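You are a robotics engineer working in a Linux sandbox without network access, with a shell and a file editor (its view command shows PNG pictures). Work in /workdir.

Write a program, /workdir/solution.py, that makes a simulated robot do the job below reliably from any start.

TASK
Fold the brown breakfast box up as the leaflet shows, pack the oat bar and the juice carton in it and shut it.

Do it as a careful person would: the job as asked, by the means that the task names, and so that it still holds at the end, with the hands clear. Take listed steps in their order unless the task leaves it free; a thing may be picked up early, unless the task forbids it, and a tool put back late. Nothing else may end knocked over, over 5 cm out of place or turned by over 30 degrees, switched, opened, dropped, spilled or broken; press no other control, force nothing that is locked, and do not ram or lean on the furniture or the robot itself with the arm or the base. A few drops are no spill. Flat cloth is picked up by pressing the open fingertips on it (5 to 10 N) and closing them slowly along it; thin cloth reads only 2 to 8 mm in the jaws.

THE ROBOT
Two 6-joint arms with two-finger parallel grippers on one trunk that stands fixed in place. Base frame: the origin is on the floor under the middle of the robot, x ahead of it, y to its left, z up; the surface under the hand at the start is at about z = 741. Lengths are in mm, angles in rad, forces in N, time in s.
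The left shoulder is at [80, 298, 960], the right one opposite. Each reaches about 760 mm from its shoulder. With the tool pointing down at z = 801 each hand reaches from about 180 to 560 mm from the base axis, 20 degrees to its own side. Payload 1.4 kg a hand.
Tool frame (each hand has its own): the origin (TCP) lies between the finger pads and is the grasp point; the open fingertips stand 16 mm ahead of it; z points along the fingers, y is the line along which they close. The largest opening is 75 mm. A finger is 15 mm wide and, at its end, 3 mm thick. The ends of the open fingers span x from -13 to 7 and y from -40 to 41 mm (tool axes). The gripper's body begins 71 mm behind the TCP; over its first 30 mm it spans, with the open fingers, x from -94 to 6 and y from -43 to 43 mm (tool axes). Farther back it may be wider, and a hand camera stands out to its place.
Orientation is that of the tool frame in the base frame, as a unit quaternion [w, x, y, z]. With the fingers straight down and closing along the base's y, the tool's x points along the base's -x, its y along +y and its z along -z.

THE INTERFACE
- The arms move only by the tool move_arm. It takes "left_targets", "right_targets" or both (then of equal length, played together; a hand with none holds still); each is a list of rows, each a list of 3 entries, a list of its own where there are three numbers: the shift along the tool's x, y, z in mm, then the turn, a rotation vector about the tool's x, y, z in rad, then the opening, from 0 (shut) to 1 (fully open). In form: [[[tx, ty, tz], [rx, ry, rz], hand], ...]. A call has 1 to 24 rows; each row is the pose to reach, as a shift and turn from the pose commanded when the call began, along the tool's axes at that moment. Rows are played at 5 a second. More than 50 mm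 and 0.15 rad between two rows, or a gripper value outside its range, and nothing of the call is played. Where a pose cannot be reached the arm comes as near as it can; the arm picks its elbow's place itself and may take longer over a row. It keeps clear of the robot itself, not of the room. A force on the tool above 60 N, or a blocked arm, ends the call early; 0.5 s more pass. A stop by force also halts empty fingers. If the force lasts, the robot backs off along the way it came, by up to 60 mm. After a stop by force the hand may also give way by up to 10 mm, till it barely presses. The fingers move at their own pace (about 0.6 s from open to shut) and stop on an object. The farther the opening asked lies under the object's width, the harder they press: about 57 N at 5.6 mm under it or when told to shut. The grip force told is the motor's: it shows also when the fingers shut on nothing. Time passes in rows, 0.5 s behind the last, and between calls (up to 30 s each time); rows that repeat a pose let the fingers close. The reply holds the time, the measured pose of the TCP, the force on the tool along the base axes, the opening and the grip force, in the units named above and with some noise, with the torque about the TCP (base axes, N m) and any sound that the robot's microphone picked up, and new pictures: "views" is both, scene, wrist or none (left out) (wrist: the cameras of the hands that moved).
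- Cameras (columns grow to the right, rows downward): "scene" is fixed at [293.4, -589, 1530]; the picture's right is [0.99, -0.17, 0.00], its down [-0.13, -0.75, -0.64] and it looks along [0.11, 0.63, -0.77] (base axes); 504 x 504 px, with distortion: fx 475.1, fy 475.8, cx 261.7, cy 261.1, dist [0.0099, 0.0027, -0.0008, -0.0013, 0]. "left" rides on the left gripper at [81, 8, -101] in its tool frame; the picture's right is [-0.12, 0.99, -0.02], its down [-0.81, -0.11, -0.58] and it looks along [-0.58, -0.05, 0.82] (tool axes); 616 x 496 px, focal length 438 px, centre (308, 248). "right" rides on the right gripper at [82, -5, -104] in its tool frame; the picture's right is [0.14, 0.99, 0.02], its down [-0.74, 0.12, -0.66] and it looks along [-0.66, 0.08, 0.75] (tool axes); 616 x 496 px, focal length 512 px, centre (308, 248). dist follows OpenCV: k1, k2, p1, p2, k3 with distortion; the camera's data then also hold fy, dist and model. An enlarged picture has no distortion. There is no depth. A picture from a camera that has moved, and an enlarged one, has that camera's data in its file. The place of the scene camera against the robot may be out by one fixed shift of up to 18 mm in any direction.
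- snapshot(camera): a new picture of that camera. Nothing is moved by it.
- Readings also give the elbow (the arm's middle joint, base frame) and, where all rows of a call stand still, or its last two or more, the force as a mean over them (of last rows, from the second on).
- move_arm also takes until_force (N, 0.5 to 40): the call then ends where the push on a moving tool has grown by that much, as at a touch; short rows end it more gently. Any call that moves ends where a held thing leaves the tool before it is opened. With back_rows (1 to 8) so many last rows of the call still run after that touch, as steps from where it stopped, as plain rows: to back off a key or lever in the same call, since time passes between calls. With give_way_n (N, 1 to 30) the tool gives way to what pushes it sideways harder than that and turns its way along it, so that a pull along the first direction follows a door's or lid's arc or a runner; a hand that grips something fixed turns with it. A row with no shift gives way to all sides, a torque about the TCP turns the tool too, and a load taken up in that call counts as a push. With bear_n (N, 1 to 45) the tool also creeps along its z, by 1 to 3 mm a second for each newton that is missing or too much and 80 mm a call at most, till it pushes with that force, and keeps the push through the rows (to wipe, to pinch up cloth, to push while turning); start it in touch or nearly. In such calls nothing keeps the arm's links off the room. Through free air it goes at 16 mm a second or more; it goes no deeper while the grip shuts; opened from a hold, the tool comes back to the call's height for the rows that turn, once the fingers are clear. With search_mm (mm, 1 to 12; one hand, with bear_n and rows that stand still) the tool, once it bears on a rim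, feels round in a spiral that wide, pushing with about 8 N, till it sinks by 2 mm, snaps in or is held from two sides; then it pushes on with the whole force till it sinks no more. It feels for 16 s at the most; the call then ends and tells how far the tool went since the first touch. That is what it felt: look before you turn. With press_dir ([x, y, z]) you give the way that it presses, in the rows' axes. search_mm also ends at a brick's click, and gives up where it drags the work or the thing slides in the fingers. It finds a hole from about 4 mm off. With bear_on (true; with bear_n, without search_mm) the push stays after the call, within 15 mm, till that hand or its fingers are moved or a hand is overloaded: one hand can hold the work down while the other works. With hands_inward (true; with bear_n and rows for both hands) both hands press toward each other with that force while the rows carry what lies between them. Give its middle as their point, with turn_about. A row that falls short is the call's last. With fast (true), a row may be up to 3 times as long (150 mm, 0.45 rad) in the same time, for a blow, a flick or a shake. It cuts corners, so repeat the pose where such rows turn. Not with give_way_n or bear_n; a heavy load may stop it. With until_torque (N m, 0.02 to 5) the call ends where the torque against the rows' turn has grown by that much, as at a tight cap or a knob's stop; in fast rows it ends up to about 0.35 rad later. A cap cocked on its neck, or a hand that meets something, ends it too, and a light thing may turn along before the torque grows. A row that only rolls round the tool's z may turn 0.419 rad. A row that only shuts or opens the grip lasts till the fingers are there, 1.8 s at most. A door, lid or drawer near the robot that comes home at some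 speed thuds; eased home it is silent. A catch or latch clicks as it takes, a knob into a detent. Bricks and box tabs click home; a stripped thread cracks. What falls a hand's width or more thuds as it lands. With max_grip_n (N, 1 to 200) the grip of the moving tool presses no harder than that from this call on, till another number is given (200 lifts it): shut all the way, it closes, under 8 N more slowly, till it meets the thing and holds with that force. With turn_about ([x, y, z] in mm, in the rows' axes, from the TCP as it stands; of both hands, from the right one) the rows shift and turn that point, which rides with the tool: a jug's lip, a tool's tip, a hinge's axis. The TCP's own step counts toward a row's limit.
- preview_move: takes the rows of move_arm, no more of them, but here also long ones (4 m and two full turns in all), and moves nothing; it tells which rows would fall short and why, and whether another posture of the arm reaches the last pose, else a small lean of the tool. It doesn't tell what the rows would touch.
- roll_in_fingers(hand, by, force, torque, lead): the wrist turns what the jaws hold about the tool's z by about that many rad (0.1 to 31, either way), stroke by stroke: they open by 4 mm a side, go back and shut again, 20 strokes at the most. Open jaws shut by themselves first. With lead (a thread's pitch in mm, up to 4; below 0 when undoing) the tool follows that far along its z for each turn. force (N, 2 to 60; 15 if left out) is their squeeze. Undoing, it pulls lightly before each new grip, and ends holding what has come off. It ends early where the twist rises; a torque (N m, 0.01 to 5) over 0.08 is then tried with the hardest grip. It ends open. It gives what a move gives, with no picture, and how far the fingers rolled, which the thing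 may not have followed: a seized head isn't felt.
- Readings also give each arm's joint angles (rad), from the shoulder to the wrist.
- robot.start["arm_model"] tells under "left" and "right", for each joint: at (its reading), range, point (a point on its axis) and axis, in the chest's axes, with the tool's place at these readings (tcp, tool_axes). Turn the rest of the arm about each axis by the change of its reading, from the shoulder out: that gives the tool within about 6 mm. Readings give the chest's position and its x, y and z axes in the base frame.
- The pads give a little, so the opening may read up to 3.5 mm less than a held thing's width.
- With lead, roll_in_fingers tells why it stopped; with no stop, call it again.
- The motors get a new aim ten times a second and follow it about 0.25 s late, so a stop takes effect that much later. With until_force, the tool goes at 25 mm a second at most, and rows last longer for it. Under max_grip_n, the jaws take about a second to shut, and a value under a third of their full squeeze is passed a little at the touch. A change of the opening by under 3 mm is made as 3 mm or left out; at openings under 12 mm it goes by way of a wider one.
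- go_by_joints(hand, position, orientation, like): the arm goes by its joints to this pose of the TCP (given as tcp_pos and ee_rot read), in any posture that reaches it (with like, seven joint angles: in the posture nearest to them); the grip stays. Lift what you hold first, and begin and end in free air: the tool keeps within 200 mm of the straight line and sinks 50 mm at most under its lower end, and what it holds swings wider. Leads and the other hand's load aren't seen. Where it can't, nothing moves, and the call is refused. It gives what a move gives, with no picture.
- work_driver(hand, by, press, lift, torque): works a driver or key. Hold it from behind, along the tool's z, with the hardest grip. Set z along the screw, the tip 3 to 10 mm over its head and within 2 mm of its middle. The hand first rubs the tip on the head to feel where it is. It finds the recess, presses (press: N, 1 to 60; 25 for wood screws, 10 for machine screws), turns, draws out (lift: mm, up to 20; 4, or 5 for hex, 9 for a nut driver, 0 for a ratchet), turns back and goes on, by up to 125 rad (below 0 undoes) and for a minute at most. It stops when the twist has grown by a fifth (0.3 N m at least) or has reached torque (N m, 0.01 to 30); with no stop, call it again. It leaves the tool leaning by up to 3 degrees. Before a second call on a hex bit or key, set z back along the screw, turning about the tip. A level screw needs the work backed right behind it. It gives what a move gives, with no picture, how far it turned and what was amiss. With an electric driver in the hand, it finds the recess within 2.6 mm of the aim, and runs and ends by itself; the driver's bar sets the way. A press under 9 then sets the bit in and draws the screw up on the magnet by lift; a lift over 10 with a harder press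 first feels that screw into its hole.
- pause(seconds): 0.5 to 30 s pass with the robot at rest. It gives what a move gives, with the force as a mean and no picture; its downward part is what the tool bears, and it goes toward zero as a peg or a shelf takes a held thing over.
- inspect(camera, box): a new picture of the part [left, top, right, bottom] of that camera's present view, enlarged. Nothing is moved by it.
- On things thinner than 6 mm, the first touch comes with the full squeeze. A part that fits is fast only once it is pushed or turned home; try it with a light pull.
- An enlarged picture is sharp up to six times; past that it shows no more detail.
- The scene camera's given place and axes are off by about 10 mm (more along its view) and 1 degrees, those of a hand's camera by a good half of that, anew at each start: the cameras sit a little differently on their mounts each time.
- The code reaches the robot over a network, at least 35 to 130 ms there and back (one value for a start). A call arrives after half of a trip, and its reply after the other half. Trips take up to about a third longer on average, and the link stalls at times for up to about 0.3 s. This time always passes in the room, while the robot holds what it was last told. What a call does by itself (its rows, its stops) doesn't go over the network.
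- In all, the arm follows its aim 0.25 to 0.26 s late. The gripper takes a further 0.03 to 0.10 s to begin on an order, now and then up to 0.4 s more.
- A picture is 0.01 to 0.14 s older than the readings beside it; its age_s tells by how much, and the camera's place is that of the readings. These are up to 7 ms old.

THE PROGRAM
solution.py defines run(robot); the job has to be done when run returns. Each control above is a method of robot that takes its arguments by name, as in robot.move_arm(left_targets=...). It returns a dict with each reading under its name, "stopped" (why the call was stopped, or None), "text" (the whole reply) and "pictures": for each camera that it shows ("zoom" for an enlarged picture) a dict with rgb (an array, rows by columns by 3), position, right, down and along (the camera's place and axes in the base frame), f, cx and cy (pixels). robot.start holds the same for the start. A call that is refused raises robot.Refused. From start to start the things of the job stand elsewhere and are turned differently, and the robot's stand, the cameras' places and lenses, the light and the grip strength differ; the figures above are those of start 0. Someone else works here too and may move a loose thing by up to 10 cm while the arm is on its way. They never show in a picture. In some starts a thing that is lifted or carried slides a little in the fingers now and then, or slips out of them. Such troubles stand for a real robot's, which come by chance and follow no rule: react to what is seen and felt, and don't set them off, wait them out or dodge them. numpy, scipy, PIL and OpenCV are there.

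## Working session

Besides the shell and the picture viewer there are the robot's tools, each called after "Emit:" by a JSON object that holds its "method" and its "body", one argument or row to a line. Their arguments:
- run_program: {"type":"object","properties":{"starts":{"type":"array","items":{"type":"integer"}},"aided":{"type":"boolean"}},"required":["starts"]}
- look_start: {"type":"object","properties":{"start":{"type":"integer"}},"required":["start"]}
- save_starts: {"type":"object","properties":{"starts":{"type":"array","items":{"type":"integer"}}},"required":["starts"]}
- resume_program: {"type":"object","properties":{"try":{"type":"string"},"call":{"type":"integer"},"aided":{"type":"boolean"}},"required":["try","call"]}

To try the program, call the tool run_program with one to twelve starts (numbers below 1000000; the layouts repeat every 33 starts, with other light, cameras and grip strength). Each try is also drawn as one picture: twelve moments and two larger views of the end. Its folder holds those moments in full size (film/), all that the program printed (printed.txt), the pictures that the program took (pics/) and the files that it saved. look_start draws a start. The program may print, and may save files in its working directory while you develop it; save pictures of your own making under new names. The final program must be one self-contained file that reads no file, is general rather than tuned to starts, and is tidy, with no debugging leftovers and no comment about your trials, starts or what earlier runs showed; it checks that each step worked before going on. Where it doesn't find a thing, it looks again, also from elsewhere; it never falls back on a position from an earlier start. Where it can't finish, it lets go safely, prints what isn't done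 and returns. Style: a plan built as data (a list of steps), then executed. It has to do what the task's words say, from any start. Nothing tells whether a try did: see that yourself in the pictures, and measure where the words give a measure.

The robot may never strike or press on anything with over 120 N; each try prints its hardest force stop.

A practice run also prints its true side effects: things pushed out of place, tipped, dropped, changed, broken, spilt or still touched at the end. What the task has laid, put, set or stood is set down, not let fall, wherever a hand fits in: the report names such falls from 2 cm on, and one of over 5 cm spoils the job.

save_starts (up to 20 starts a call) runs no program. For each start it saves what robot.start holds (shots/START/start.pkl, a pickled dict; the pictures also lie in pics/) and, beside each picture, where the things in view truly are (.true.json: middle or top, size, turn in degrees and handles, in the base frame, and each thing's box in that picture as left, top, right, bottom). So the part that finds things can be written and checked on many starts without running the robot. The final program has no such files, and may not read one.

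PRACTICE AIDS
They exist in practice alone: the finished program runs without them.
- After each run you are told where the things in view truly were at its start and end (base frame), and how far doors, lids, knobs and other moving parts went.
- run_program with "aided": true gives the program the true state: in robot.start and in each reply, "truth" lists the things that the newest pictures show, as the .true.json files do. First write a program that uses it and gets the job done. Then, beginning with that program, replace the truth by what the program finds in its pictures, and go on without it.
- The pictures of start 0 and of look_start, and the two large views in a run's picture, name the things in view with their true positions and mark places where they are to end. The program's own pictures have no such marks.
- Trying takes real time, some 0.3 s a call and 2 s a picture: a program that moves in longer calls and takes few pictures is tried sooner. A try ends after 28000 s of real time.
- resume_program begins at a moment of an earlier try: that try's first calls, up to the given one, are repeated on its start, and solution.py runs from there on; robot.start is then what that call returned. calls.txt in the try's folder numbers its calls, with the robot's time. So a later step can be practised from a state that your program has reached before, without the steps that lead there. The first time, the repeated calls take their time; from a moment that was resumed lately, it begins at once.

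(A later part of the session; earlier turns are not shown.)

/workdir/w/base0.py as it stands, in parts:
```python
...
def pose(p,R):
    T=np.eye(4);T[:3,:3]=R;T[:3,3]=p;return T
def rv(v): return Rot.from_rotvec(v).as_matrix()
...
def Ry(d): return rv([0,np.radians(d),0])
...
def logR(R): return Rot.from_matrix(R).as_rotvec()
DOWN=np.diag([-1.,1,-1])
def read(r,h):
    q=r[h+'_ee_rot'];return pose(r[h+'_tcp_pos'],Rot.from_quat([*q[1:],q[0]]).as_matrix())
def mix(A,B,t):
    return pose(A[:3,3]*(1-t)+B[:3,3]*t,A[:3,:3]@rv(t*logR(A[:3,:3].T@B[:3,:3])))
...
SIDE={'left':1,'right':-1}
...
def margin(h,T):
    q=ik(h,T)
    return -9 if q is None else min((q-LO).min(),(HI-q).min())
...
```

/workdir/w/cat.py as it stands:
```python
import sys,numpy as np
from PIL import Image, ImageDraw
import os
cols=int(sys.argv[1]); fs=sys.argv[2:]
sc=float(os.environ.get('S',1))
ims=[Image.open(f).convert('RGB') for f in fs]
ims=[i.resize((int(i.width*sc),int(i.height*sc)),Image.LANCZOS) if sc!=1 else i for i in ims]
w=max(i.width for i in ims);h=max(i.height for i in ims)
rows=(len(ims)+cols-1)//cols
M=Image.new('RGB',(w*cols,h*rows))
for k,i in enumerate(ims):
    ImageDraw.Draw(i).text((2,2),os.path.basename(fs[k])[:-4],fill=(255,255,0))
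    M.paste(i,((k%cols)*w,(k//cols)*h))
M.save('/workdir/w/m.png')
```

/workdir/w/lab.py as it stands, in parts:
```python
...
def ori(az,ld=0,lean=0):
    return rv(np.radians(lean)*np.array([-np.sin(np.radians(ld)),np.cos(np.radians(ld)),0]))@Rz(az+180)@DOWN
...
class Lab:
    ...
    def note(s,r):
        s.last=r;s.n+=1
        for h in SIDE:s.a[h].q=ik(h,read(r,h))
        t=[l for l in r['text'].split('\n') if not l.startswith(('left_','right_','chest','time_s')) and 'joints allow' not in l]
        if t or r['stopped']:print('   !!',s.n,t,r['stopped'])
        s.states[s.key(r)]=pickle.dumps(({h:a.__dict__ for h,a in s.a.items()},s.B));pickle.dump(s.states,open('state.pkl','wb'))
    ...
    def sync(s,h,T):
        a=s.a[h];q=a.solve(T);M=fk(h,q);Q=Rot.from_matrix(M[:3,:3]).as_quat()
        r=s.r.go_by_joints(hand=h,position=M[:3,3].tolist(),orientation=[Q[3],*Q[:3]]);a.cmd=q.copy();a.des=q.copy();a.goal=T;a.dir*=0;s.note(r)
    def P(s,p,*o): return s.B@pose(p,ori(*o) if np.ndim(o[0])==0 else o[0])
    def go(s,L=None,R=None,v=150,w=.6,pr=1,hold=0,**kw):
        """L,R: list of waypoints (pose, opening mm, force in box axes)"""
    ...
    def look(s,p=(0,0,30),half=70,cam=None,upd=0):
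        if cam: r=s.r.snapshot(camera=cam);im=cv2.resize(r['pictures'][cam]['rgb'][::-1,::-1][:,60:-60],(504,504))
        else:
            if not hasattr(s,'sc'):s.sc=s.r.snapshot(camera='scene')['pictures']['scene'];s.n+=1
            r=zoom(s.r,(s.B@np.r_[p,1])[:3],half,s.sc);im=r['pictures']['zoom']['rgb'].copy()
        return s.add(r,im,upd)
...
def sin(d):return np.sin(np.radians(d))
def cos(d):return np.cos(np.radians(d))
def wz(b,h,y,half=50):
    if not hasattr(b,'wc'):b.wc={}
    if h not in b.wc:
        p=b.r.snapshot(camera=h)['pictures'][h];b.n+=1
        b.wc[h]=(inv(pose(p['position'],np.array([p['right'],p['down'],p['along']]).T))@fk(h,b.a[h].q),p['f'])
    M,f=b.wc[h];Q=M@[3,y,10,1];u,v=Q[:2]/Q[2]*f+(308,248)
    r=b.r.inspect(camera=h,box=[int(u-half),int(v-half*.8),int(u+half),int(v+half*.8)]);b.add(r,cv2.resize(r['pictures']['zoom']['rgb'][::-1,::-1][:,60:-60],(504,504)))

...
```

Emit:
{"method": "run_program", "body": {
  "starts": [6],
  "aided": true
}}

```text
start 6: the program ran to its end; ended at 47 s after 48 calls; force stops 0; side effects: togo left side is still touched; picture: runs/019_start6/film.png
truly, at the start (base frame, mm): brown breakfast box middle [405.0, 51.0, 734.0], turned -86.0 degrees; oat bar middle [398.0, 422.0, 742.0], turned -111.0 degrees; brown breakfast box inside top [409.0, 51.0, 735.0], turned -86.0 degrees; juice carton middle [639.0, -189.0, 748.0], turned -176.0 degrees; brown breakfast box left front ear middle [297.0, 179.0, 734.0], turned to -0.0 degrees (shut 90.0, open 0.0); brown breakfast box left outer wall middle [396.0, 194.0, 734.0], turned to 0.0 degrees (shut 90.0, open 0.0); brown breakfast box left wall top middle [393.0, 231.0, 734.0], turned to 0.0 degrees (shut 90.0, open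 0.0); brown breakfast box left inner wall middle [391.0, 269.0, 734.0], turned to 0.0 degrees (shut 90.0, open 0.0); brown breakfast box front wall middle [304.0, 45.0, 734.0], turned to 0.0 degrees (shut 90.0, open 0.0); brown breakfast box left back ear middle [496.0, 192.0, 734.0], turned to 0.0 degrees (shut 90.0, open 0.0); brown breakfast box back wall middle [506.0, 57.0, 734.0], turned to -0.0 degrees (shut 90.0, open 0.0); brown breakfast box right inner wall middle [418.0, -167.0, 734.0], turned to 0.0 degrees (shut 90.0, open 0.0); brown breakfast box right front ear middle [314.0, -90.0, 734.0], turned to -0.0 degrees (shut 90.0, open 0.0); brown breakfast box right outer wall middle [414.0, -92.0, 734.0], turned to 0.0 degrees (shut 90.0, open 0.0); brown breakfast box right wall top middle [416.0, -130.0, 734.0], turned to 0.0 degrees (shut 90.0, open 0.0); brown breakfast box left lid wing middle [598.0, 186.0, 734.0], turned to 0.0 degrees (shut 90.0, open 0.0)
truly, at the end (base frame, mm): brown breakfast box middle [338.0, 1.0, 734.0], turned -89.0 degrees; oat bar middle [398.0, 422.0, 742.0], turned -111.0 degrees; brown breakfast box inside top [342.0, 1.0, 736.0], turned -89.0 degrees; juice carton middle [639.0, -189.0, 748.0], turned -176.0 degrees; brown breakfast box left wall top middle [334.0, 182.0, 734.0], turned to 0.2 degrees (shut 90.0, open 0.0); brown breakfast box left outer wall middle [335.0, 144.0, 734.0], turned to -0.0 degrees (shut 90.0, open 0.0); brown breakfast box left inner wall middle [333.0, 219.0, 734.0], turned to 0.0 degrees (shut 90.0, open 0.0); brown breakfast box right back ear middle [440.0, -132.0, 734.0], turned to 0.0 degrees (shut 90.0, open 0.0); brown breakfast box left front ear middle [235.0, 134.0,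 734.0], turned to 0.0 degrees (shut 90.0, open 0.0); brown breakfast box right outer wall middle [340.0, -142.0, 734.0], turned to 0.0 degrees (shut 90.0, open 0.0); brown breakfast box back wall middle [439.0, 3.0, 734.0], turned to -0.0 degrees (shut 90.0, open 0.0); brown breakfast box right wall top middle [341.0, -180.0, 734.0], turned to -0.0 degrees (shut 90.0, open 0.0); brown breakfast box left back ear middle [435.0, 138.0, 734.0], turned to 0.0 degrees (shut 90.0, open 0.0); brown breakfast box right lid wing middle [541.0, -118.0, 734.0], turned to 0.0 degrees (shut 90.0, open 0.0); brown breakfast box right inner wall middle [342.0, -217.0, 734.0], turned to -0.0 degrees (shut 90.0, open 0.0); brown breakfast box lid middle [538.0, 5.0, 734.0], turned to -0.0 degrees (shut 90.0, open 0.0)
truly, parts that move: brown breakfast box left front ear turns from 90 (shut) to 0 (open) degrees: -0 at the start, -0 to -0 on the way, 0 at the end; brown breakfast box left outer wall turns from 90 (shut) to 0 (open) degrees: 0 at the start, 0 to 0 on the way, -0 at the end; brown breakfast box left wall top turns from 90 (shut) to 0 (open) degrees: 0 at the start, 0 to 0.2 on the way, 0.2 at the end; brown breakfast box left inner wall turns from 90 (shut) to 0 (open) degrees: 0 at the start, 0 to 0 on the way, 0 at the end; brown breakfast box front wall turns from 90 (shut) to 0 (open) degrees: 0 at the start, 0 to 0 on the way, 0 at the end; brown breakfast box left back ear turns from 90 (shut) to 0 (open) degrees: 0 at the start, 0 to 0 on the way, 0 at the end; brown breakfast box back wall turns from 90 (shut) to 0 (open) degrees: -0 at the start, -0 to -0 on the way, -0 at the end; brown breakfast box right inner wall turns from 90 (shut) to 0 (open) degrees: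 0 at the start, 0 to 0 on the way, -0 at the end
   # 6  box [-17.8  28.6   0. ] 0.8 t0
   # 10  box [-5.  12.4  0. ] 0.2 t0
   # 14  box [-0.6  5.2  0. ] -0.5 t0
15 l [-122.  -20.    3.] err [-4.1 -6.1 -2.2] f [ -0.2   0.7 -20.5] op 74.8
15 r [135.4 187.8   8.5] err [ 0.7 -8.4 -4.3] f [0.5 0.1 2.4] op 40.2
17 r [135.4 187.8   8.5] err [1.1 3.9 3.6] f [-0.5 -0.  -0.7] op 40.0
18 r [131.9 189.8   3.5] err [ 0.1 -1.1  1.2] f [-3.6  1.8 -3.2] op 40.2
19 r [109.8 189.8  46.1] err [-1.4  6.6 -5.9] f [-0.7  0.3  2.1] op 40.0
   # 20  box [-0.4  1.2  0. ] 0.6 t0
   # 22  box [-0.4  1.2  0. ] 0.6 t0
23 r [128. 185.   7.] err [-0.4 -2.9 -0.9] f [0.1 0.5 0.3] op 0.0
   # 24  box [-1.   0.8  0. ] 0.8 t0
25 r [100.  157.4  52.5] err [ 0.9 -2.1 -1.3] f [-0.2  0.4  0.2] op 0.0
   # 26  box [-1.   0.8  0. ] 0.8 t0
   # 27  box [-1.   0.8  0. ] 0.8 t0
28 r [ 92.  101.5  60.6] err [ 0.7 -7.  -1.7] f [-0.2  1.4  0.5] op 0.0
   # 29  box [-1.   0.8  0. ] 0.8 t0
   # 30  box [-1.   0.8  0. ] 0.8 t0
31 r [90.  66.5 55. ] err [ 1.5 -4.1 -2.5] f [-0.7  1.   0.1] op 0.0
   # 32  box [-1.   0.8  0. ] 0.8 t0
   # 33  box [-1.   0.8  0. ] 0.8 t0
34 l [-159.5  -20.     3. ] err [-6.5 -5.7 -2.3] f [  1.    1.  -12.9] op 0.0
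   # 35  box [0.1 1.5 0. ] 0.9 t0
   # 36  box [0.1 1.5 0. ] 0.9 t0
37 r [90.  39.  47.6] err [ 2.  -4.1 -3. ] f [-0.7  0.8  0.2] op 0.0
   # 38  box [0.1 1.5 0. ] 0.9 t0
   # 39  box [0.1 1.5 0. ] 0.9 t0
40 r [90.  21.4 31.5] err [ 1.8 -2.4 -3.2] f [-0.8  0.2 -0.2] op 0.0
   # 41  box [0.  1.4 0. ] 0.8 t0
   # 42  box [0.  1.4 0. ] 0.8 t0
43 r [90.  13.4 14.2] err [ 2.1 -4.6 -4.4] f [-0.8  0.3 -0.1] op 0.0
   # 44  box [0.  1.4 0. ] 0.8 t0
   # 45  box [0.  1.4 0. ] 0.8 t0
46 r [90.  85.3 51.7] err [-0.7  0.3 -3.3] f [ 0.6 -0.6  0.2] op 0.0
   # 47  box [0.1 1.5 0. ] 0.9 t0
   # 48  box [0.1 1.5 0. ] 0.9 t0
```

View /workdir/w/m.png

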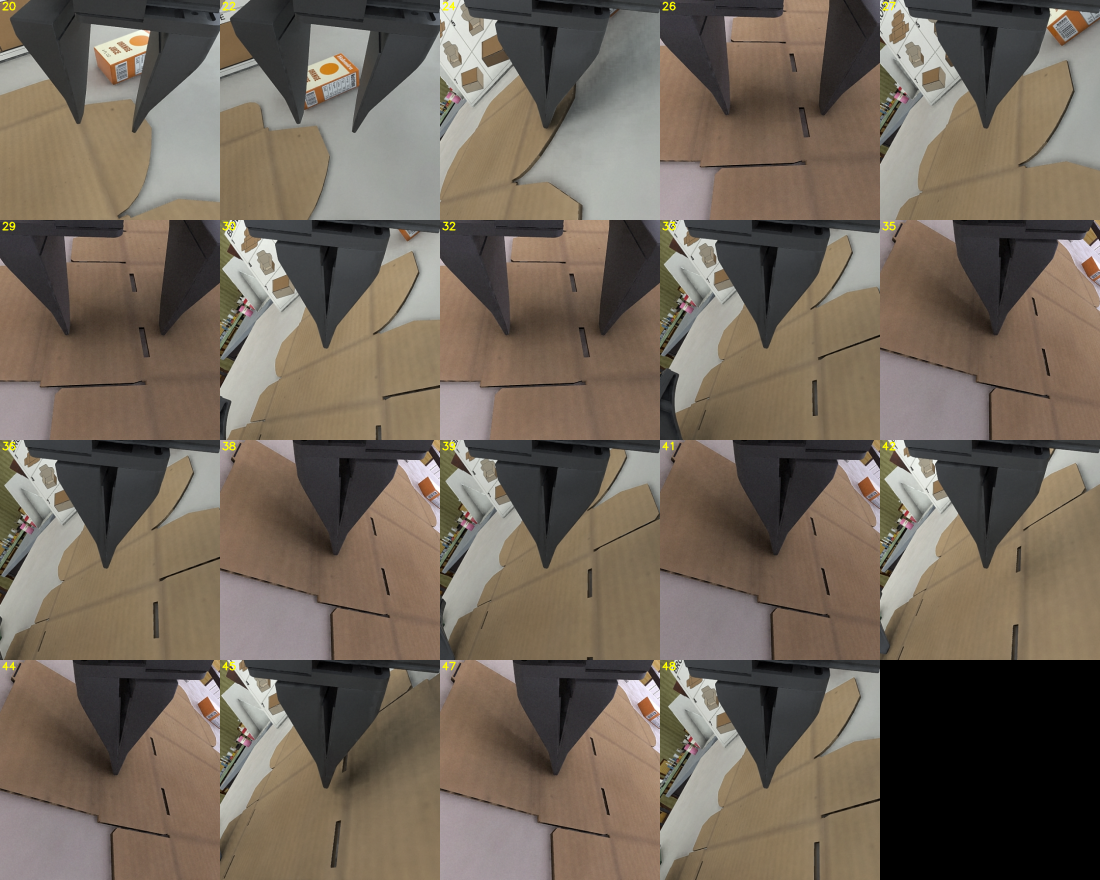

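```bash
cd /workdir; cat > solution.py <<'E'
exec(open('/workdir/w/lab.py').read())
def run(robot):
    b=Lab(robot);P=b.P;op=60;a=b.a['right']
    F=lambda p,*o:P(p,*o)@pose([0,-op/2,0],np.eye(3))
    ol=(180,180,20)
    b.sync('left',P([-70,10,60],*ol));b.sync('right',P([300,-100,120],-40))
    b.go(L=[(P([-70,10,8],*ol),75),(P([-70,10,4],*ol),75,[0,0,-35])])
    X=75
    tip=lambda:(inv(b.B)@a.tip(a.q)@[0,op/2,0,1])[:3]
    for lean,push,down,tilt in ((10,5,3,0),(10,3,3,0),(10,8,3,0),(5,5,3,0),(20,5,3,0),(10,5,7,0),(10,5,3,8),(10,5,3,-8),(10,5,3,-25),(10,5,3,0)):
        o=(Ry(tilt)@ori(0,-90,lean),);dz=abs(5*sin(tilt))
        b.go(R=[(F([X,-141,30],*o),op),F([X,-140,6+dz],*o)],pr=0,v=60)
        b.go(R=[(F([X,-139,dz],*o),op,[0,0,-1]),(F([X,-135,dz],*o),op,[0,push,-down])],v=30,pr=0);t0=tip()
        b.go(R=(F([X,-134.5,11+dz],*o),op,[0,push,0]),v=60,pr=0);t1=tip();T0=b.last['time_s']
        while tip()[1]<-127 and b.last['time_s']<T0+12:b.note(robot.pause(seconds=.7))
        print((lean,push,down,tilt),t0,t1,tip(),'held',round(b.last['time_s']-T0,1));wz(b,'right',op/2)
        b.go(R=[F([X,-145,20],*o)],v=80,pr=0);b.look(cam='right',upd=1);b.pics.pop()
E
```

```text
(no output)
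```

Emit:
{"method": "run_program", "body": {
  "starts": [6],
  "aided": true
}}

```text
start 6: the program ran to its end; ended at 164 s after 144 calls; force stops 0; side effects: togo is still touched; picture: runs/020_start6/film.png
truly, at the start (base frame, mm): brown breakfast box middle [405.0, 51.0, 734.0], turned -86.0 degrees; oat bar middle [398.0, 422.0, 742.0], turned -111.0 degrees; brown breakfast box inside top [409.0, 51.0, 735.0], turned -86.0 degrees; juice carton middle [639.0, -189.0, 748.0], turned -176.0 degrees; brown breakfast box left front ear middle [297.0, 179.0, 734.0], turned to -0.0 degrees (shut 90.0, open 0.0); brown breakfast box left outer wall middle [396.0, 194.0, 734.0], turned to 0.0 degrees (shut 90.0, open 0.0); brown breakfast box left wall top middle [393.0, 231.0, 734.0], turned to 0.0 degrees (shut 90.0, open 0.0); brown breakfast box left inner wall middle [391.0, 269.0, 734.0], turned to 0.0 degrees (shut 90.0, open 0.0); brown breakfast box front wall middle [304.0, 45.0, 734.0], turned to 0.0 degrees (shut 90.0, open 0.0); brown breakfast box left back ear middle [496.0, 192.0, 734.0], turned to 0.0 degrees (shut 90.0, open 0.0); brown breakfast box back wall middle [506.0, 57.0, 734.0], turned to -0.0 degrees (shut 90.0, open 0.0); brown breakfast box right inner wall middle [418.0, -167.0, 734.0], turned to 0.0 degrees (shut 90.0, open 0.0); brown breakfast box right front ear middle [314.0, -90.0, 734.0], turned to -0.0 degrees (shut 90.0, open 0.0); brown breakfast box right outer wall middle [414.0, -92.0, 734.0], turned to 0.0 degrees (shut 90.0, open 0.0); brown breakfast box right wall top middle [416.0, -130.0, 734.0], turned to 0.0 degrees (shut 90.0, open 0.0); brown breakfast box left lid wing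 middle [598.0, 186.0, 734.0], turned to 0.0 degrees (shut 90.0, open 0.0)
truly, at the end (base frame, mm): brown breakfast box middle [411.0, 51.0, 734.0], turned -84.0 degrees; oat bar middle [398.0, 422.0, 742.0], turned -111.0 degrees; brown breakfast box inside top [415.0, 51.0, 735.0], turned -84.0 degrees; juice carton middle [639.0, -189.0, 748.0], turned -176.0 degrees; brown breakfast box left outer wall middle [396.0, 193.0, 734.0], turned to 0.0 degrees (shut 90.0, open 0.0); brown breakfast box right front ear middle [326.0, -94.0, 734.0], turned to 0.0 degrees (shut 90.0, open 0.0); brown breakfast box left wall top middle [392.0, 231.0, 734.0], turned to -0.0 degrees (shut 90.0, open 0.0); brown breakfast box front wall middle [311.0, 40.0, 734.0], turned to 0.0 degrees (shut 90.0, open 0.0); brown breakfast box left front ear middle [298.0, 175.0, 734.0], turned to 0.0 degrees (shut 90.0, open 0.0); brown breakfast box left back ear middle [496.0, 195.0, 734.0], turned to 0.0 degrees (shut 90.0, open 0.0); brown breakfast box back wall middle [512.0, 61.0, 734.0], turned to 0.0 degrees (shut 90.0, open 0.0); brown breakfast box left inner wall middle [388.0, 268.0, 734.0], turned to -0.0 degrees (shut 90.0, open 0.0); brown breakfast box right outer wall middle [426.0, -91.0, 734.0], turned to -0.0 degrees (shut 90.0, open 0.0); brown breakfast box right wall top middle [430.0, -129.0, 734.0], turned to -0.0 degrees (shut 90.0, open 0.0); brown breakfast box right inner wall middle [434.0, -166.0, 734.0], turned to 0.0 degrees (shut 90.0, open 0.0); brown breakfast box left lid wing middle [599.0, 194.0, 734.0], turned to 0.0 degrees (shut 90.0, open 0.0)
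truly, parts that move: brown breakfast box left front ear turns from 90 (shut) to 0 (open) degrees: -0 at the start, -0 to -0 on the way, 0 at the end; brown breakfast box left outer wall turns from 90 (shut) to 0 (open) degrees: 0 at the start, 0 to 0 on the way, 0 at the end; brown breakfast box left wall top turns from 90 (shut) to 0 (open) degrees: 0 at the start, 0 to 0 on the way, -0 at the end; brown breakfast box left inner wall turns from 90 (shut) to 0 (open) degrees: 0 at the start, 0 to 0 on the way, -0 at the end; brown breakfast box front wall turns from 90 (shut) to 0 (open) degrees: 0 at the start, 0 to 5.3 on the way, 0 at the end; brown breakfast box left back ear turns from 90 (shut) to 0 (open) degrees: 0 at the start, 0 to 0 on the way, 0 at the end; brown breakfast box back wall turns from 90 (shut) to 0 (open) degrees: -0 at the start, -0 to -0 on the way, 0 at the end; brown breakfast box right inner wall turns from 90 (shut) to 0 (open) degrees: 0 at the start, 0 to 0 on the way, 0 at the end
3 l [-70.  10.   4.] err [-10.7 -20.8  -9. ] f [ -2.2  -0.2 -27.7] op 74.5
(10, 5, 3, 0) [  80.4 -133.     0.8] [  80.1 -131.4    8.4] [  80.5 -130.1    9.7] held 12.9
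   # 18  box [0.1 1.  0. ] 0.6 t0 fw=5
   # 20  box [0.1 1.  0. ] 0.6 t0 fw=1
(10, 3, 3, 0) [  78.8 -137.8    0.5] [  76.6 -130.2    9.7] [  76.9 -130.     9.8] held 12.9
   # 34  box [0. 0. 0.] -0.0 t0
   # 36  box [0. 0. 0.] -0.0 t0
(10, 8, 3, 0) [  78.1 -131.9    0.7] [  78.2 -129.9    7.1] [  80.4 -126.8    7.8] held 10.4
   # 48  box [0.4 3.  0. ] 1.0 t0 fw=5
   # 50  box [0.4 3.  0. ] 1.0 t0 fw=0
(5, 5, 3, 0) [  81.2 -138.6    0.4] [  79.2 -131.4    4.5] [  79.3 -131.2    5.4] held 12.9
   # 64  box [-0.2  0.4  0. ] 0.2 t0 fw=3
   # 66  box [-0.2  0.4  0. ] 0.2 t0 fw=1
(20, 5, 3, 0) [  77.4 -134.5    1.4] [  77.2 -132.7    7.3] [  78.2 -130.9    8.7] held 13.0
   # 80  box [0.5 1.  0. ] 0.6 t0 fw=5
   # 82  box [0.5 1.2 0. ] 0.6 t0 fw=1
(10, 5, 7, 0) [  72.2 -131.    26.4] [  74.6 -127.6   30.8] [  75.  -126.9   31.1] held 1.3
   # 87  box [0.1 0.6 0. ] 0.0 t0
   # 89  box [0.1 0.6 0. ] 0.0 t0
(10, 5, 3, 8) [  79.4 -138.3    1.5] [  76.2 -128.4   13.2] [  68.7 -114.7   22.1] held 1.3
   # 94  box [0. 0. 0.] 0.0 t0
   # 96  box [0. 0. 0.] 0.0 t0
   !! 99 ['right hand out of reach, approached as far as the arm can: row 1 (row 1: the arm would meet the other arm; short by 23.0 mm and 0.035 rad)'] None
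(10, 5, 3, -8) [  81.9 -133.     1.9] [  82.  -132.4    3.1] [  81.5 -131.9    3.4] held 12.8
   # 110  box [-0.2  0.2  0. ] 0.1 t0
   # 112  box [-0.2  0.2  0. ] 0.1 t0
   !! 113 ['right hand out of reach, approached as far as the arm can: row 5 (row 5: the arm would meet the other arm; short by 5.0 mm and 0.0 rad)'] None
   !! 114 ['right hand out of reach, approached as far as the arm can: row 1 (row 1: the arm would meet the other arm; short by 5.0 mm and 0.0 rad)'] None
   !! 115 ['right hand out of reach, approached as far as the arm can: row 1 (row 1: the arm would meet the other arm; short by 22.0 mm and 0.035 rad)'] None
(10, 5, 3, -25) [  72.7 -143.7    2.7] [  72.8 -143.     4.4] [  72.8 -143.     4.4] held 12.8
   # 126  box [0. 0. 0.] 0.0 t0
   # 128  box [0. 0. 0.] 0.0 t0
(10, 5, 3, 0) [  95.3 -183.3   -0.9] [  94.2 -177.5    1.3] [  94.  -177.1    1.4] held 13.0
   # 142  box [-0.2  0.   0. ] -0.0 t0
   # 144  box [-0.2  0.   0. ] -0.0 t0
```

View /workdir/w/m.png

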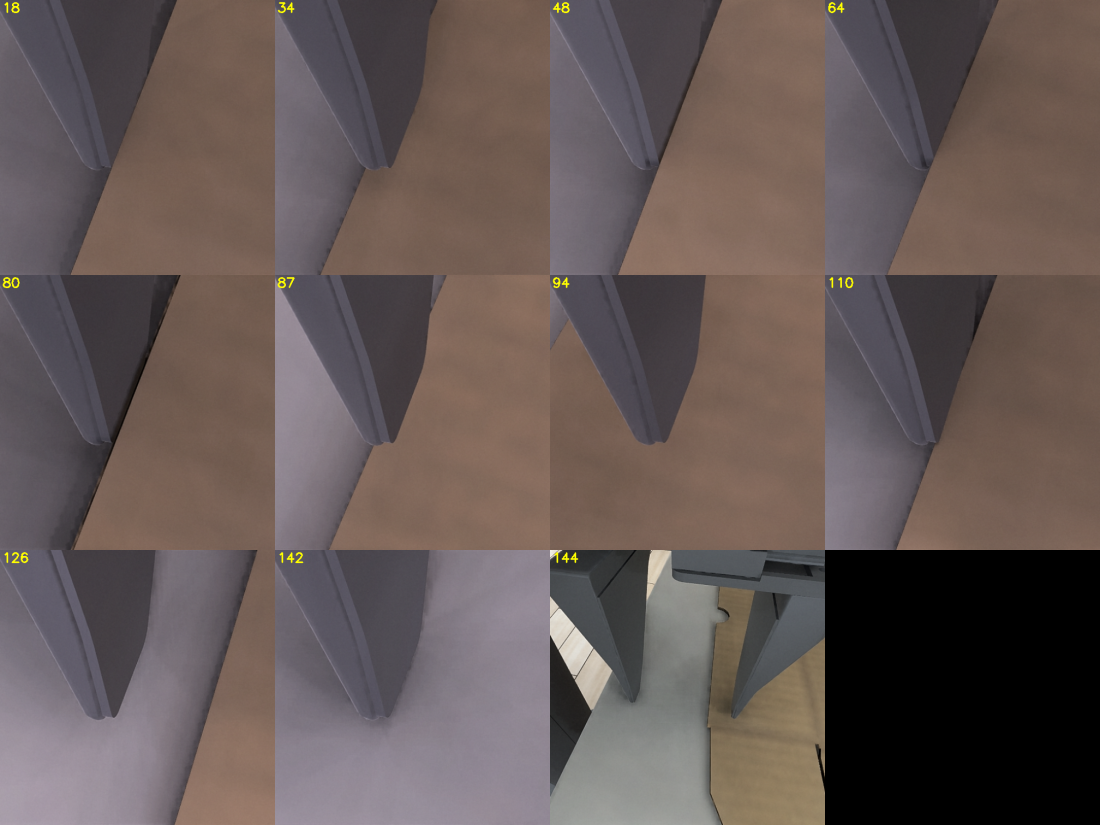

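```bash
cd /workdir; cat >> w/lab.py <<'E'
def finger(b,p,R,side,op):return b.P(p,R)@pose([0,-side*op/2,0],np.eye(3))
def flick(b,h,E,nd,H,A,push=5,op=50,lean=10):
    """E edge point, nd azimuth of outward normal, H hinge foot point"""
    k=h[0].upper();go=lambda W,**kw:b.go(**{k:W},pr=0,**kw);a=b.a[h]
    n=np.array([cos(nd),sin(nd),0]);E=np.r_[E,0.];H=np.r_[H,0.]
    az=max((nd+90,nd-90),key=lambda z:cos(z-(-45 if h=='right' else -135)));R=ori(az,nd,lean);side=np.sign(R[:,1]@n)
    F=lambda p:finger(b,p,R,side,op);tip=lambda:(inv(b.B)@a.tip(a.q)@[0,side*op/2,0,1])[:3]
    ax=np.cross(E-H,[0,0,1]);ax/=np.linalg.norm(ax);M=lambda t:rv(ax*np.radians(t));Z=np.array([0,0,1.])
    go([(F(E+5*n+40*Z),op),F(E+5*n+15*Z)]);go(F(E+5*n+6*Z),v=30);t=[tip()]
    go([(F(E+4*n),op,-1.5*Z),(F(E),op,-push*n-2.5*Z),(None,op,-push*n-1*Z),(None,op,-push*n),(None,op,-push*n+1*Z)],v=30);t.append(tip())
    go([(F(H+M(t)@(E-H)),op,M(t)@(-push*n+Z)) for t in np.linspace(0,A,6)[1:]],v=60);t.append(tip())
    print('flick',h,E,[np.array([(p-E)@n,p[2]]) for p in t]);b.look(cam=h)
    p=H+M(A)@(E-H);go([F(p+15*n),F(E+10*n+(p[2]+15)*Z)]);b.look(cam=h,upd=1)
def hold(b,h,p,o,f=22,op=75):
    dz=op/2*abs(ori(*o)[2,1]);b.go(**{h[0].upper():[(b.P([*p,30+dz],*o),op),b.P([*p,8+dz],*o),b.P([*p,3+dz],*o),(None,op,[0,0,-4]),(None,op,[0,0,-f])]})
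def up(b,h,dz=30):
    T=b.a[h].goal.copy();T[2,3]+=dz;b.go(**{h[0].upper():[(None,),T]},pr=0)
E
cat > solution.py <<'E'
exec(open('/workdir/w/lab.py').read())
def run(robot):
    b=Lab(robot);P=b.P;b.look(cam='left',upd=1);b.pics=[]
    hold(b,'left',(-60,130),(270,270,0))
    flick(b,'right',(149,180),-30,(97,180),50)
    up(b,'left');b.go(R=P([250,0,100],-90),pr=0);hold(b,'left',(-70,-10),(270,0,0))
    b.go(R=P([150,-130,60],0),pr=0)
    flick(b,'right',(90,-135.3),-90,(90,-66.5),50)
    up(b,'left');b.go(L=P([-200,100,80],-90),R=P([200,0,100],-90),pr=0);hold(b,'right',(60,130),(270,270,0))
    flick(b,'left',(-156.8,201),180,(-97,201),50)
E
```

```text
(no output)
```

Emit:
{"method": "resume_program", "body": {
  "try": "019_start6",
  "call": 13,
  "aided": true
}}

```text
start 6: the program ran to its end; ended at 68 s after 30 calls; force stops 0; side effects: togo lid is still touched; picture: runs/021_start6/film.png
truly, at the start (base frame, mm): brown breakfast box middle [405.0, 51.0, 734.0], turned -86.0 degrees; oat bar middle [398.0, 422.0, 742.0], turned -111.0 degrees; brown breakfast box inside top [409.0, 51.0, 735.0], turned -86.0 degrees; juice carton middle [639.0, -189.0, 748.0], turned -176.0 degrees; brown breakfast box left front ear middle [297.0, 179.0, 734.0], turned to -0.0 degrees (shut 90.0, open 0.0); brown breakfast box left outer wall middle [396.0, 194.0, 734.0], turned to 0.0 degrees (shut 90.0, open 0.0); brown breakfast box left wall top middle [393.0, 231.0, 734.0], turned to 0.0 degrees (shut 90.0, open 0.0); brown breakfast box left inner wall middle [391.0, 269.0, 734.0], turned to 0.0 degrees (shut 90.0, open 0.0); brown breakfast box front wall middle [304.0, 45.0, 734.0], turned to 0.0 degrees (shut 90.0, open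 0.0); brown breakfast box left back ear middle [496.0, 192.0, 734.0], turned to 0.0 degrees (shut 90.0, open 0.0); brown breakfast box back wall middle [506.0, 57.0, 734.0], turned to -0.0 degrees (shut 90.0, open 0.0); brown breakfast box right inner wall middle [418.0, -167.0, 734.0], turned to 0.0 degrees (shut 90.0, open 0.0); brown breakfast box right front ear middle [314.0, -90.0, 734.0], turned to -0.0 degrees (shut 90.0, open 0.0); brown breakfast box right outer wall middle [414.0, -92.0, 734.0], turned to 0.0 degrees (shut 90.0, open 0.0); brown breakfast box right wall top middle [416.0, -130.0, 734.0], turned to 0.0 degrees (shut 90.0, open 0.0); brown breakfast box left lid wing middle [598.0, 186.0, 734.0], turned to 0.0 degrees (shut 90.0, open 0.0)
truly, at the end (base frame, mm): brown breakfast box middle [335.0, 1.0, 734.0], turned -90.0 degrees; oat bar middle [398.0, 422.0, 742.0], turned -111.0 degrees; juice carton middle [639.0, -189.0, 748.0], turned -176.0 degrees; brown breakfast box right lid wing middle [536.0, -123.0, 736.0], turned to 4.5 degrees (shut 90.0, open 0.0); brown breakfast box right back ear middle [434.0, -135.0, 734.0], turned to 0.1 degrees (shut 90.0, open 0.0); brown breakfast box left lid wing middle [537.0, 122.0, 736.0], turned to 4.3 degrees (shut 90.0, open 0.0); brown breakfast box left back ear middle [435.0, 135.0, 734.0], turned to 0.0 degrees (shut 90.0, open 0.0); brown breakfast box lid middle [536.0, -1.0, 734.0], turned to 0.0 degrees (shut 90.0, open 0.0); brown breakfast box back wall middle [436.0, 0.0, 734.0], turned to -0.0 degrees (shut 90.0, open 0.0); brown breakfast box right outer wall middle [334.0, -142.0, 734.0], turned to 0.0 degrees (shut 90.0, open 0.0); brown breakfast box right wall top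 middle [334.0, -180.0, 734.0], turned to 0.0 degrees (shut 90.0, open 0.0); brown breakfast box right inner wall middle [334.0, -218.0, 734.0], turned to 0.0 degrees (shut 90.0, open 0.0); brown breakfast box tuck flap middle [631.0, -1.0, 734.0], turned to 0.0 degrees (shut 90.0, open 0.0); brown breakfast box left outer wall middle [336.0, 144.0, 734.0], turned to -0.0 degrees (shut 90.0, open 0.0); brown breakfast box left wall top middle [336.0, 181.0, 734.0], turned to 0.0 degrees (shut 90.0, open 0.0); brown breakfast box left inner wall middle [336.0, 219.0, 734.0], turned to 0.0 degrees (shut 90.0, open 0.0)
truly, parts that move: brown breakfast box left front ear turns from 90 (shut) to 0 (open) degrees: -0 at the start, -0 to -0 on the way, 0 at the end; brown breakfast box left outer wall turns from 90 (shut) to 0 (open) degrees: 0 at the start, 0 to 0 on the way, -0 at the end; brown breakfast box left wall top turns from 90 (shut) to 0 (open) degrees: 0 at the start, 0 to 0 on the way, 0 at the end; brown breakfast box left inner wall turns from 90 (shut) to 0 (open) degrees: 0 at the start, 0 to 0 on the way, 0 at the end; brown breakfast box front wall turns from 90 (shut) to 0 (open) degrees: 0 at the start, 0 to 0 on the way, 0 at the end; brown breakfast box left back ear turns from 90 (shut) to 0 (open) degrees: 0 at the start, 0 to 0.1 on the way, 0 at the end; brown breakfast box back wall turns from 90 (shut) to 0 (open) degrees: -0 at the start, -0 to -0 on the way, -0 at the end; brown breakfast box right inner wall turns from 90 (shut) to 0 (open) degrees: 0 at the start, 0 to 0 on the way, 0 at the end
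resumed (np.float64(0.49999999999994316), '/workdir/runs/019_start6/state.pkl')
   # 1  box [-4.1 13.9  0. ] -0.3 t0
2 l [-60. 130.   3.] err [-4.1 -3.8 -4.2] f [  0.3   0.3 -19.5] op 74.8
flick right [149. 180.   0.] [array([8.6, 1.1]), array([-5.,  2.]), array([-24.3,  33.6])]
   # 7  box [0.  0.2 0. ] 0.2 t0 rlw=4
   # 9  box [0.  0.2 0. ] 0.2 t0
12 l [-70. -10.   3.] err [-1.7 -3.6 -1.8] f [ -0.2   0.7 -18.9] op 74.8
   !! 13 ["right hand out of reach, approached as far as the arm can: row 13 (row 13: the arm would meet the robot's body; short by 6.0 mm and 0.052 rad)"] None
flick right [  90.  -135.3    0. ] [array([-15.9,   9.5]), array([-47. ,   6.5]), array([-61.7,  55. ])]
   # 18  box [-0.  0.  0.] -0.0 t0
   # 20  box [-0.  0.  0.] -0.0 t0
23 r [ 60. 130.   3.] err [53.4 21.2 -4.6] f [-13.1  -8.  -40.8] op 74.8
flick left [-156.8  201.     0. ] [array([4.6, 3.7]), array([-10.4,   4.6]), array([-41.9,  35. ])]
   # 28  box [-0.  -0.3  0. ] -0.2 t0 llw=4
   # 30  box [-0.  -0.3  0. ] -0.2 t0
```

View /workdir/w/m.png

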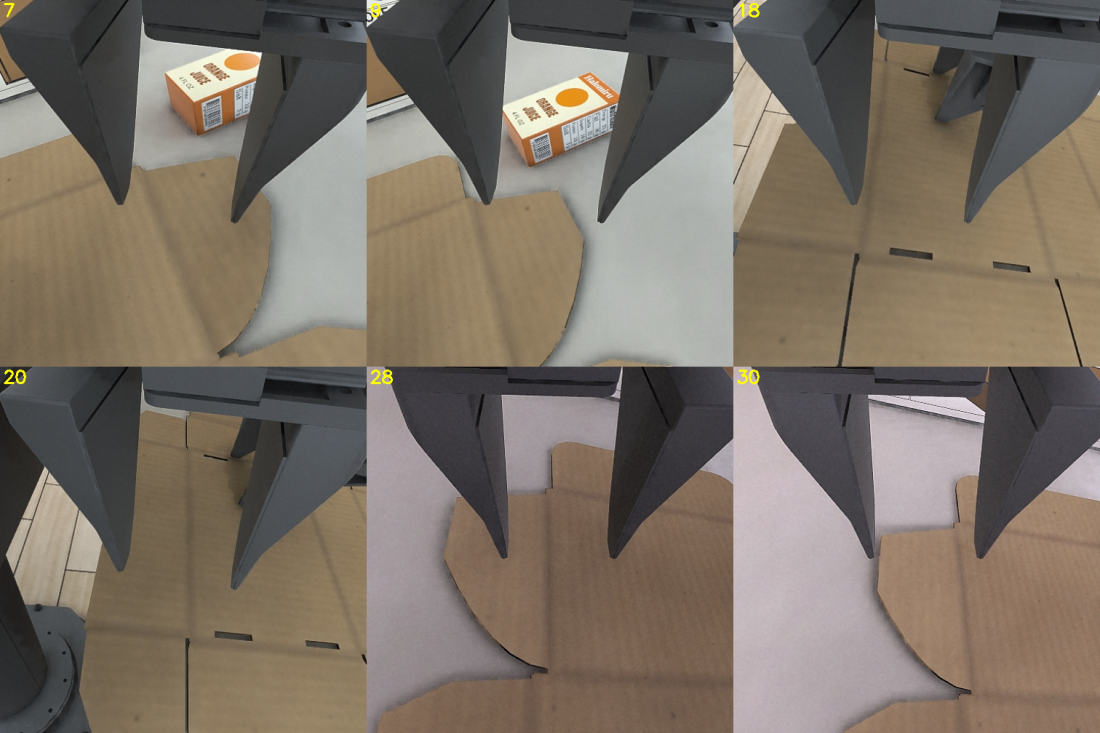

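```bash
cd /workdir; cat > solution.py <<'E'
exec(open('/workdir/w/lab.py').read())
def run(robot):
    rng=np.random.default_rng(1);C={}
    for h in SIDE:
        T=pose([380,330*SIDE[h],900],DOWN);Q=Rot.from_matrix(DOWN).as_quat()
        robot.go_by_joints(hand=h,position=T[:3,3].tolist(),orientation=[Q[3],*Q[:3]]);C[h]=T
    row=lambda h,T:[(inv(C[h])@T)[:3,3].tolist(),logR((inv(C[h])@T)[:3,:3]).tolist(),1]
    def rnd(h):return ori(180-SIDE[h]*rng.uniform(-50,140),rng.uniform(0,360) if rng.random()<.4 else 90*SIDE[h]+rng.normal()*50,rng.uniform(0,60)*rng.random()**.5)
    log=[];t0=time.time()
    while time.time()-t0<420:
        body=len(log)%3==0;A={};E={}
        if body:
            h=rng.choice(list(SIDE));R=rnd(h);p=np.array([rng.uniform(330,400),SIDE[h]*rng.uniform(-30,450),rng.uniform(740,900)])
            A[h]=pose(p,R);E[h]=pose([rng.uniform(130,240),p[1],p[2]],R)
        else:
            c=np.array([rng.uniform(300,500),rng.uniform(-110,110),780])
            for h in SIDE:
                R=rnd(h);p=c+[rng.normal()*50,0,rng.uniform(-35,60)];A[h]=pose(p+[0,SIDE[h]*190,0],R);E[h]=pose(p-[0,SIDE[h]*20,0],R)
        if min(margin(h,mix(A[h],E[h],t)) for h in A for t in np.linspace(0,1,5))<.1 or min(margin(h,mix(C[h],A[h],t)) for h in A for t in(.3,.6))<.1:continue
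        try:r=robot.preview_move(**{h+'_targets':[row(h,A[h])]+[row(h,mix(A[h],E[h],(k+1)/23)) for k in range(23)] for h in A})['text']
        except robot.Refused as e:r='REF '+str(e)
        log.append((A,E,r))
    pickle.dump(log,open('probe.pkl','wb'));print(len(log))
    for l in log[:4]:print(l[2][:700])
E
```

```text
(no output)
```

Emit:
{"method": "run_program", "body": {
  "starts": [6],
  "aided": true
}}

```text
start 6: the program ran to its end; ended at 225 s after 2402 calls; force stops 0; side effects: none; picture: runs/022_start6/film.png
truly, at the start (base frame, mm): brown breakfast box middle [405.0, 51.0, 734.0], turned -86.0 degrees; oat bar middle [398.0, 422.0, 742.0], turned -111.0 degrees; brown breakfast box inside top [409.0, 51.0, 735.0], turned -86.0 degrees; juice carton middle [639.0, -189.0, 748.0], turned -176.0 degrees; brown breakfast box left front ear middle [297.0, 179.0, 734.0], turned to -0.0 degrees (shut 90.0, open 0.0); brown breakfast box left outer wall middle [396.0, 194.0, 734.0], turned to 0.0 degrees (shut 90.0, open 0.0); brown breakfast box left wall top middle [393.0, 231.0, 734.0], turned to 0.0 degrees (shut 90.0, open 0.0); brown breakfast box left inner wall middle [391.0, 269.0, 734.0], turned to 0.0 degrees (shut 90.0, open 0.0); brown breakfast box front wall middle [304.0, 45.0, 734.0], turned to 0.0 degrees (shut 90.0, open 0.0); brown breakfast box left back ear middle [496.0, 192.0, 734.0], turned to 0.0 degrees (shut 90.0, open 0.0); brown breakfast box back wall middle [506.0, 57.0, 734.0], turned to -0.0 degrees (shut 90.0, open 0.0); brown breakfast box right inner wall middle [418.0, -167.0, 734.0], turned to 0.0 degrees (shut 90.0, open 0.0); brown breakfast box right front ear middle [314.0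, -90.0, 734.0], turned to -0.0 degrees (shut 90.0, open 0.0); brown breakfast box right outer wall middle [414.0, -92.0, 734.0], turned to 0.0 degrees (shut 90.0, open 0.0); brown breakfast box right wall top middle [416.0, -130.0, 734.0], turned to 0.0 degrees (shut 90.0, open 0.0); brown breakfast box left lid wing middle [598.0, 186.0, 734.0], turned to 0.0 degrees (shut 90.0, open 0.0)
truly, at the end (base frame, mm): brown breakfast box middle [405.0, 51.0, 734.0], turned -86.0 degrees; oat bar middle [398.0, 422.0, 742.0], turned -111.0 degrees; brown breakfast box inside top [409.0, 51.0, 735.0], turned -86.0 degrees; juice carton middle [639.0, -189.0, 748.0], turned -176.0 degrees; brown breakfast box left inner wall middle [391.0, 269.0, 734.0], turned to 0.0 degrees (shut 90.0, open 0.0); brown breakfast box left wall top middle [393.0, 231.0, 734.0], turned to 0.0 degrees (shut 90.0, open 0.0); brown breakfast box left outer wall middle [396.0, 194.0, 734.0], turned to 0.0 degrees (shut 90.0, open 0.0); brown breakfast box right inner wall middle [418.0, -167.0, 734.0], turned to 0.0 degrees (shut 90.0, open 0.0); brown breakfast box left front ear middle [297.0, 179.0, 734.0], turned to -0.0 degrees (shut 90.0, open 0.0); brown breakfast box left back ear middle [496.0, 192.0, 734.0], turned to 0.0 degrees (shut 90.0, open 0.0); brown breakfast box right wall top middle [416.0, -130.0, 734.0], turned to 0.0 degrees (shut 90.0, open 0.0); brown breakfast box right outer wall middle [414.0, -92.0, 734.0], turned to 0.0 degrees (shut 90.0, open 0.0); brown breakfast box right front ear middle [314.0, -90.0, 734.0], turned to -0.0 degrees (shut 90.0, open 0.0); brown breakfast box left lid wing middle [598.0, 186.0, 734.0], turned to 0.0 degrees (shut 90.0,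 open 0.0); brown breakfast box right back ear middle [513.0, -77.0, 734.0], turned to 0.0 degrees (shut 90.0, open 0.0); brown breakfast box front wall middle [304.0, 45.0, 734.0], turned to 0.0 degrees (shut 90.0, open 0.0)
truly, parts that move: brown breakfast box left front ear turns from 90 (shut) to 0 (open) degrees: -0 at the start, -0 to -0 on the way, -0 at the end; brown breakfast box left outer wall turns from 90 (shut) to 0 (open) degrees: 0 at the start, 0 to 0 on the way, 0 at the end; brown breakfast box left wall top turns from 90 (shut) to 0 (open) degrees: 0 at the start, 0 to 0 on the way, 0 at the end; brown breakfast box left inner wall turns from 90 (shut) to 0 (open) degrees: 0 at the start, 0 to 0 on the way, 0 at the end; brown breakfast box front wall turns from 90 (shut) to 0 (open) degrees: 0 at the start, 0 to 0 on the way, 0 at the end; brown breakfast box left back ear turns from 90 (shut) to 0 (open) degrees: 0 at the start, 0 to 0 on the way, 0 at the end; brown breakfast box back wall turns from 90 (shut) to 0 (open) degrees: -0 at the start, -0 to -0 on the way, -0 at the end; brown breakfast box right inner wall turns from 90 (shut) to 0 (open) degrees: 0 at the start, 0 to 0 on the way, 0 at the end
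2400
left hand would fall short: row 17, 18, 19, 20, 21, 22, 23, 24 (row 17: the arm would meet the robot's body; short by 7.0 mm and 0.0 rad; no clear posture reaches the last pose from here)
every row is in reach
every row is in reach
every row is in reach
```

```bash
cd /workdir; cat > w/t7.py <<'E'
exec(open('/workdir/w/lab.py').read())
import re,collections
log=pickle.load(open('runs/022_start6/probe.pkl','rb'))
print(collections.Counter(tuple(re.findall(r'row \d+: ([^;]*);',t)) for A,E,t in log).most_common(12))
print([t for A,E,t in log if len(A)==2 and 'short' in t][:3])
E
python w/t7.py; ls pics runs/002_start3/pics runs/003_start6/pics | grep -v json | head -70 | tr '\n' ' '; S=1 python w/cat.py 3 shots/0/pics/*scene.png shots/10/pics/*scene.png shots/13/pics/*scene.png shots/5/pics/*scene.png shots/17/pics/*scene.png shots/9/pics/*scene.png
```

```text
[((), 1207), (('the arm would meet the other arm', 'the arm would meet the other arm'), 566), (("the arm would meet the robot's body",), 563), (('the arm would meet the other arm',), 51), (('the arm would meet the other arm', "the arm would meet the robot's body"), 6), (("the arm would meet the robot's body", 'the arm would meet the other arm'), 5), (("the arm would meet the robot's body", "the arm would meet the robot's body"), 2)]
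['left hand would fall short: row 14, 15, 16 (row 14: the arm would meet the other arm; short by 5.0 mm and 0.0 rad; another posture of the arm reaches the last pose)\nright hand would fall short: row 15, 16 (row 15: the arm would meet the other arm; short by 10.0 mm and 0.0 rad; another posture of the arm reaches the last pose)', 'left hand would fall short: row 24 (row 24: the arm would meet the other arm; short by 5.0 mm and 0.0 rad; another posture of the arm reaches the last pose)', 'left hand would fall short: row 16, 17, 18 (row 16: the arm would meet the other arm; short by 4.0 mm and 0.0 rad; another posture of the arm reaches the last pose)\nright hand would fall short: row 17, 18 (row 17: the arm would meet the other arm; short by 9.0 mm and 0.0 rad; another posture of the arm reaches the last pose)']
pics:  runs/002_start3/pics: 000_left.png 000_right.png 000_scene.png 001_zoom.png 002_zoom.png 003_zoom.png 004_zoom.png 005_zoom.png 006_zoom.png 007_zoom.png 008_zoom.png 009_zoom.png 010_zoom.png  runs/003_start6/pics: 000_left.png 000_right.png 000_scene.png 002_zoom.png 003_zoom.png 004_zoom.png 005_zoom.png 006_zoom.png 007_zoom.png 008_zoom.png 009_zoom.png 010_zoom.png 011_zoom.png 012_left.png 014_left.png 015_left.png 016_left.png 018_left.png 019_left.png 021_left.png 022_left.png 023_left.png 026_right.png 028_right.png 029_right.png 030_right.png 032_right.png 033_right.png 035_right.png 036_right.png 038_right.png 040_left.png 042_zoom.png 043_left.png 044_zoom.png 045_left.png 047_zoom.png 048_left.png 049_zoom.png 050_left.png 052_zoom.png 053_left.png 054_zoom.png 
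```

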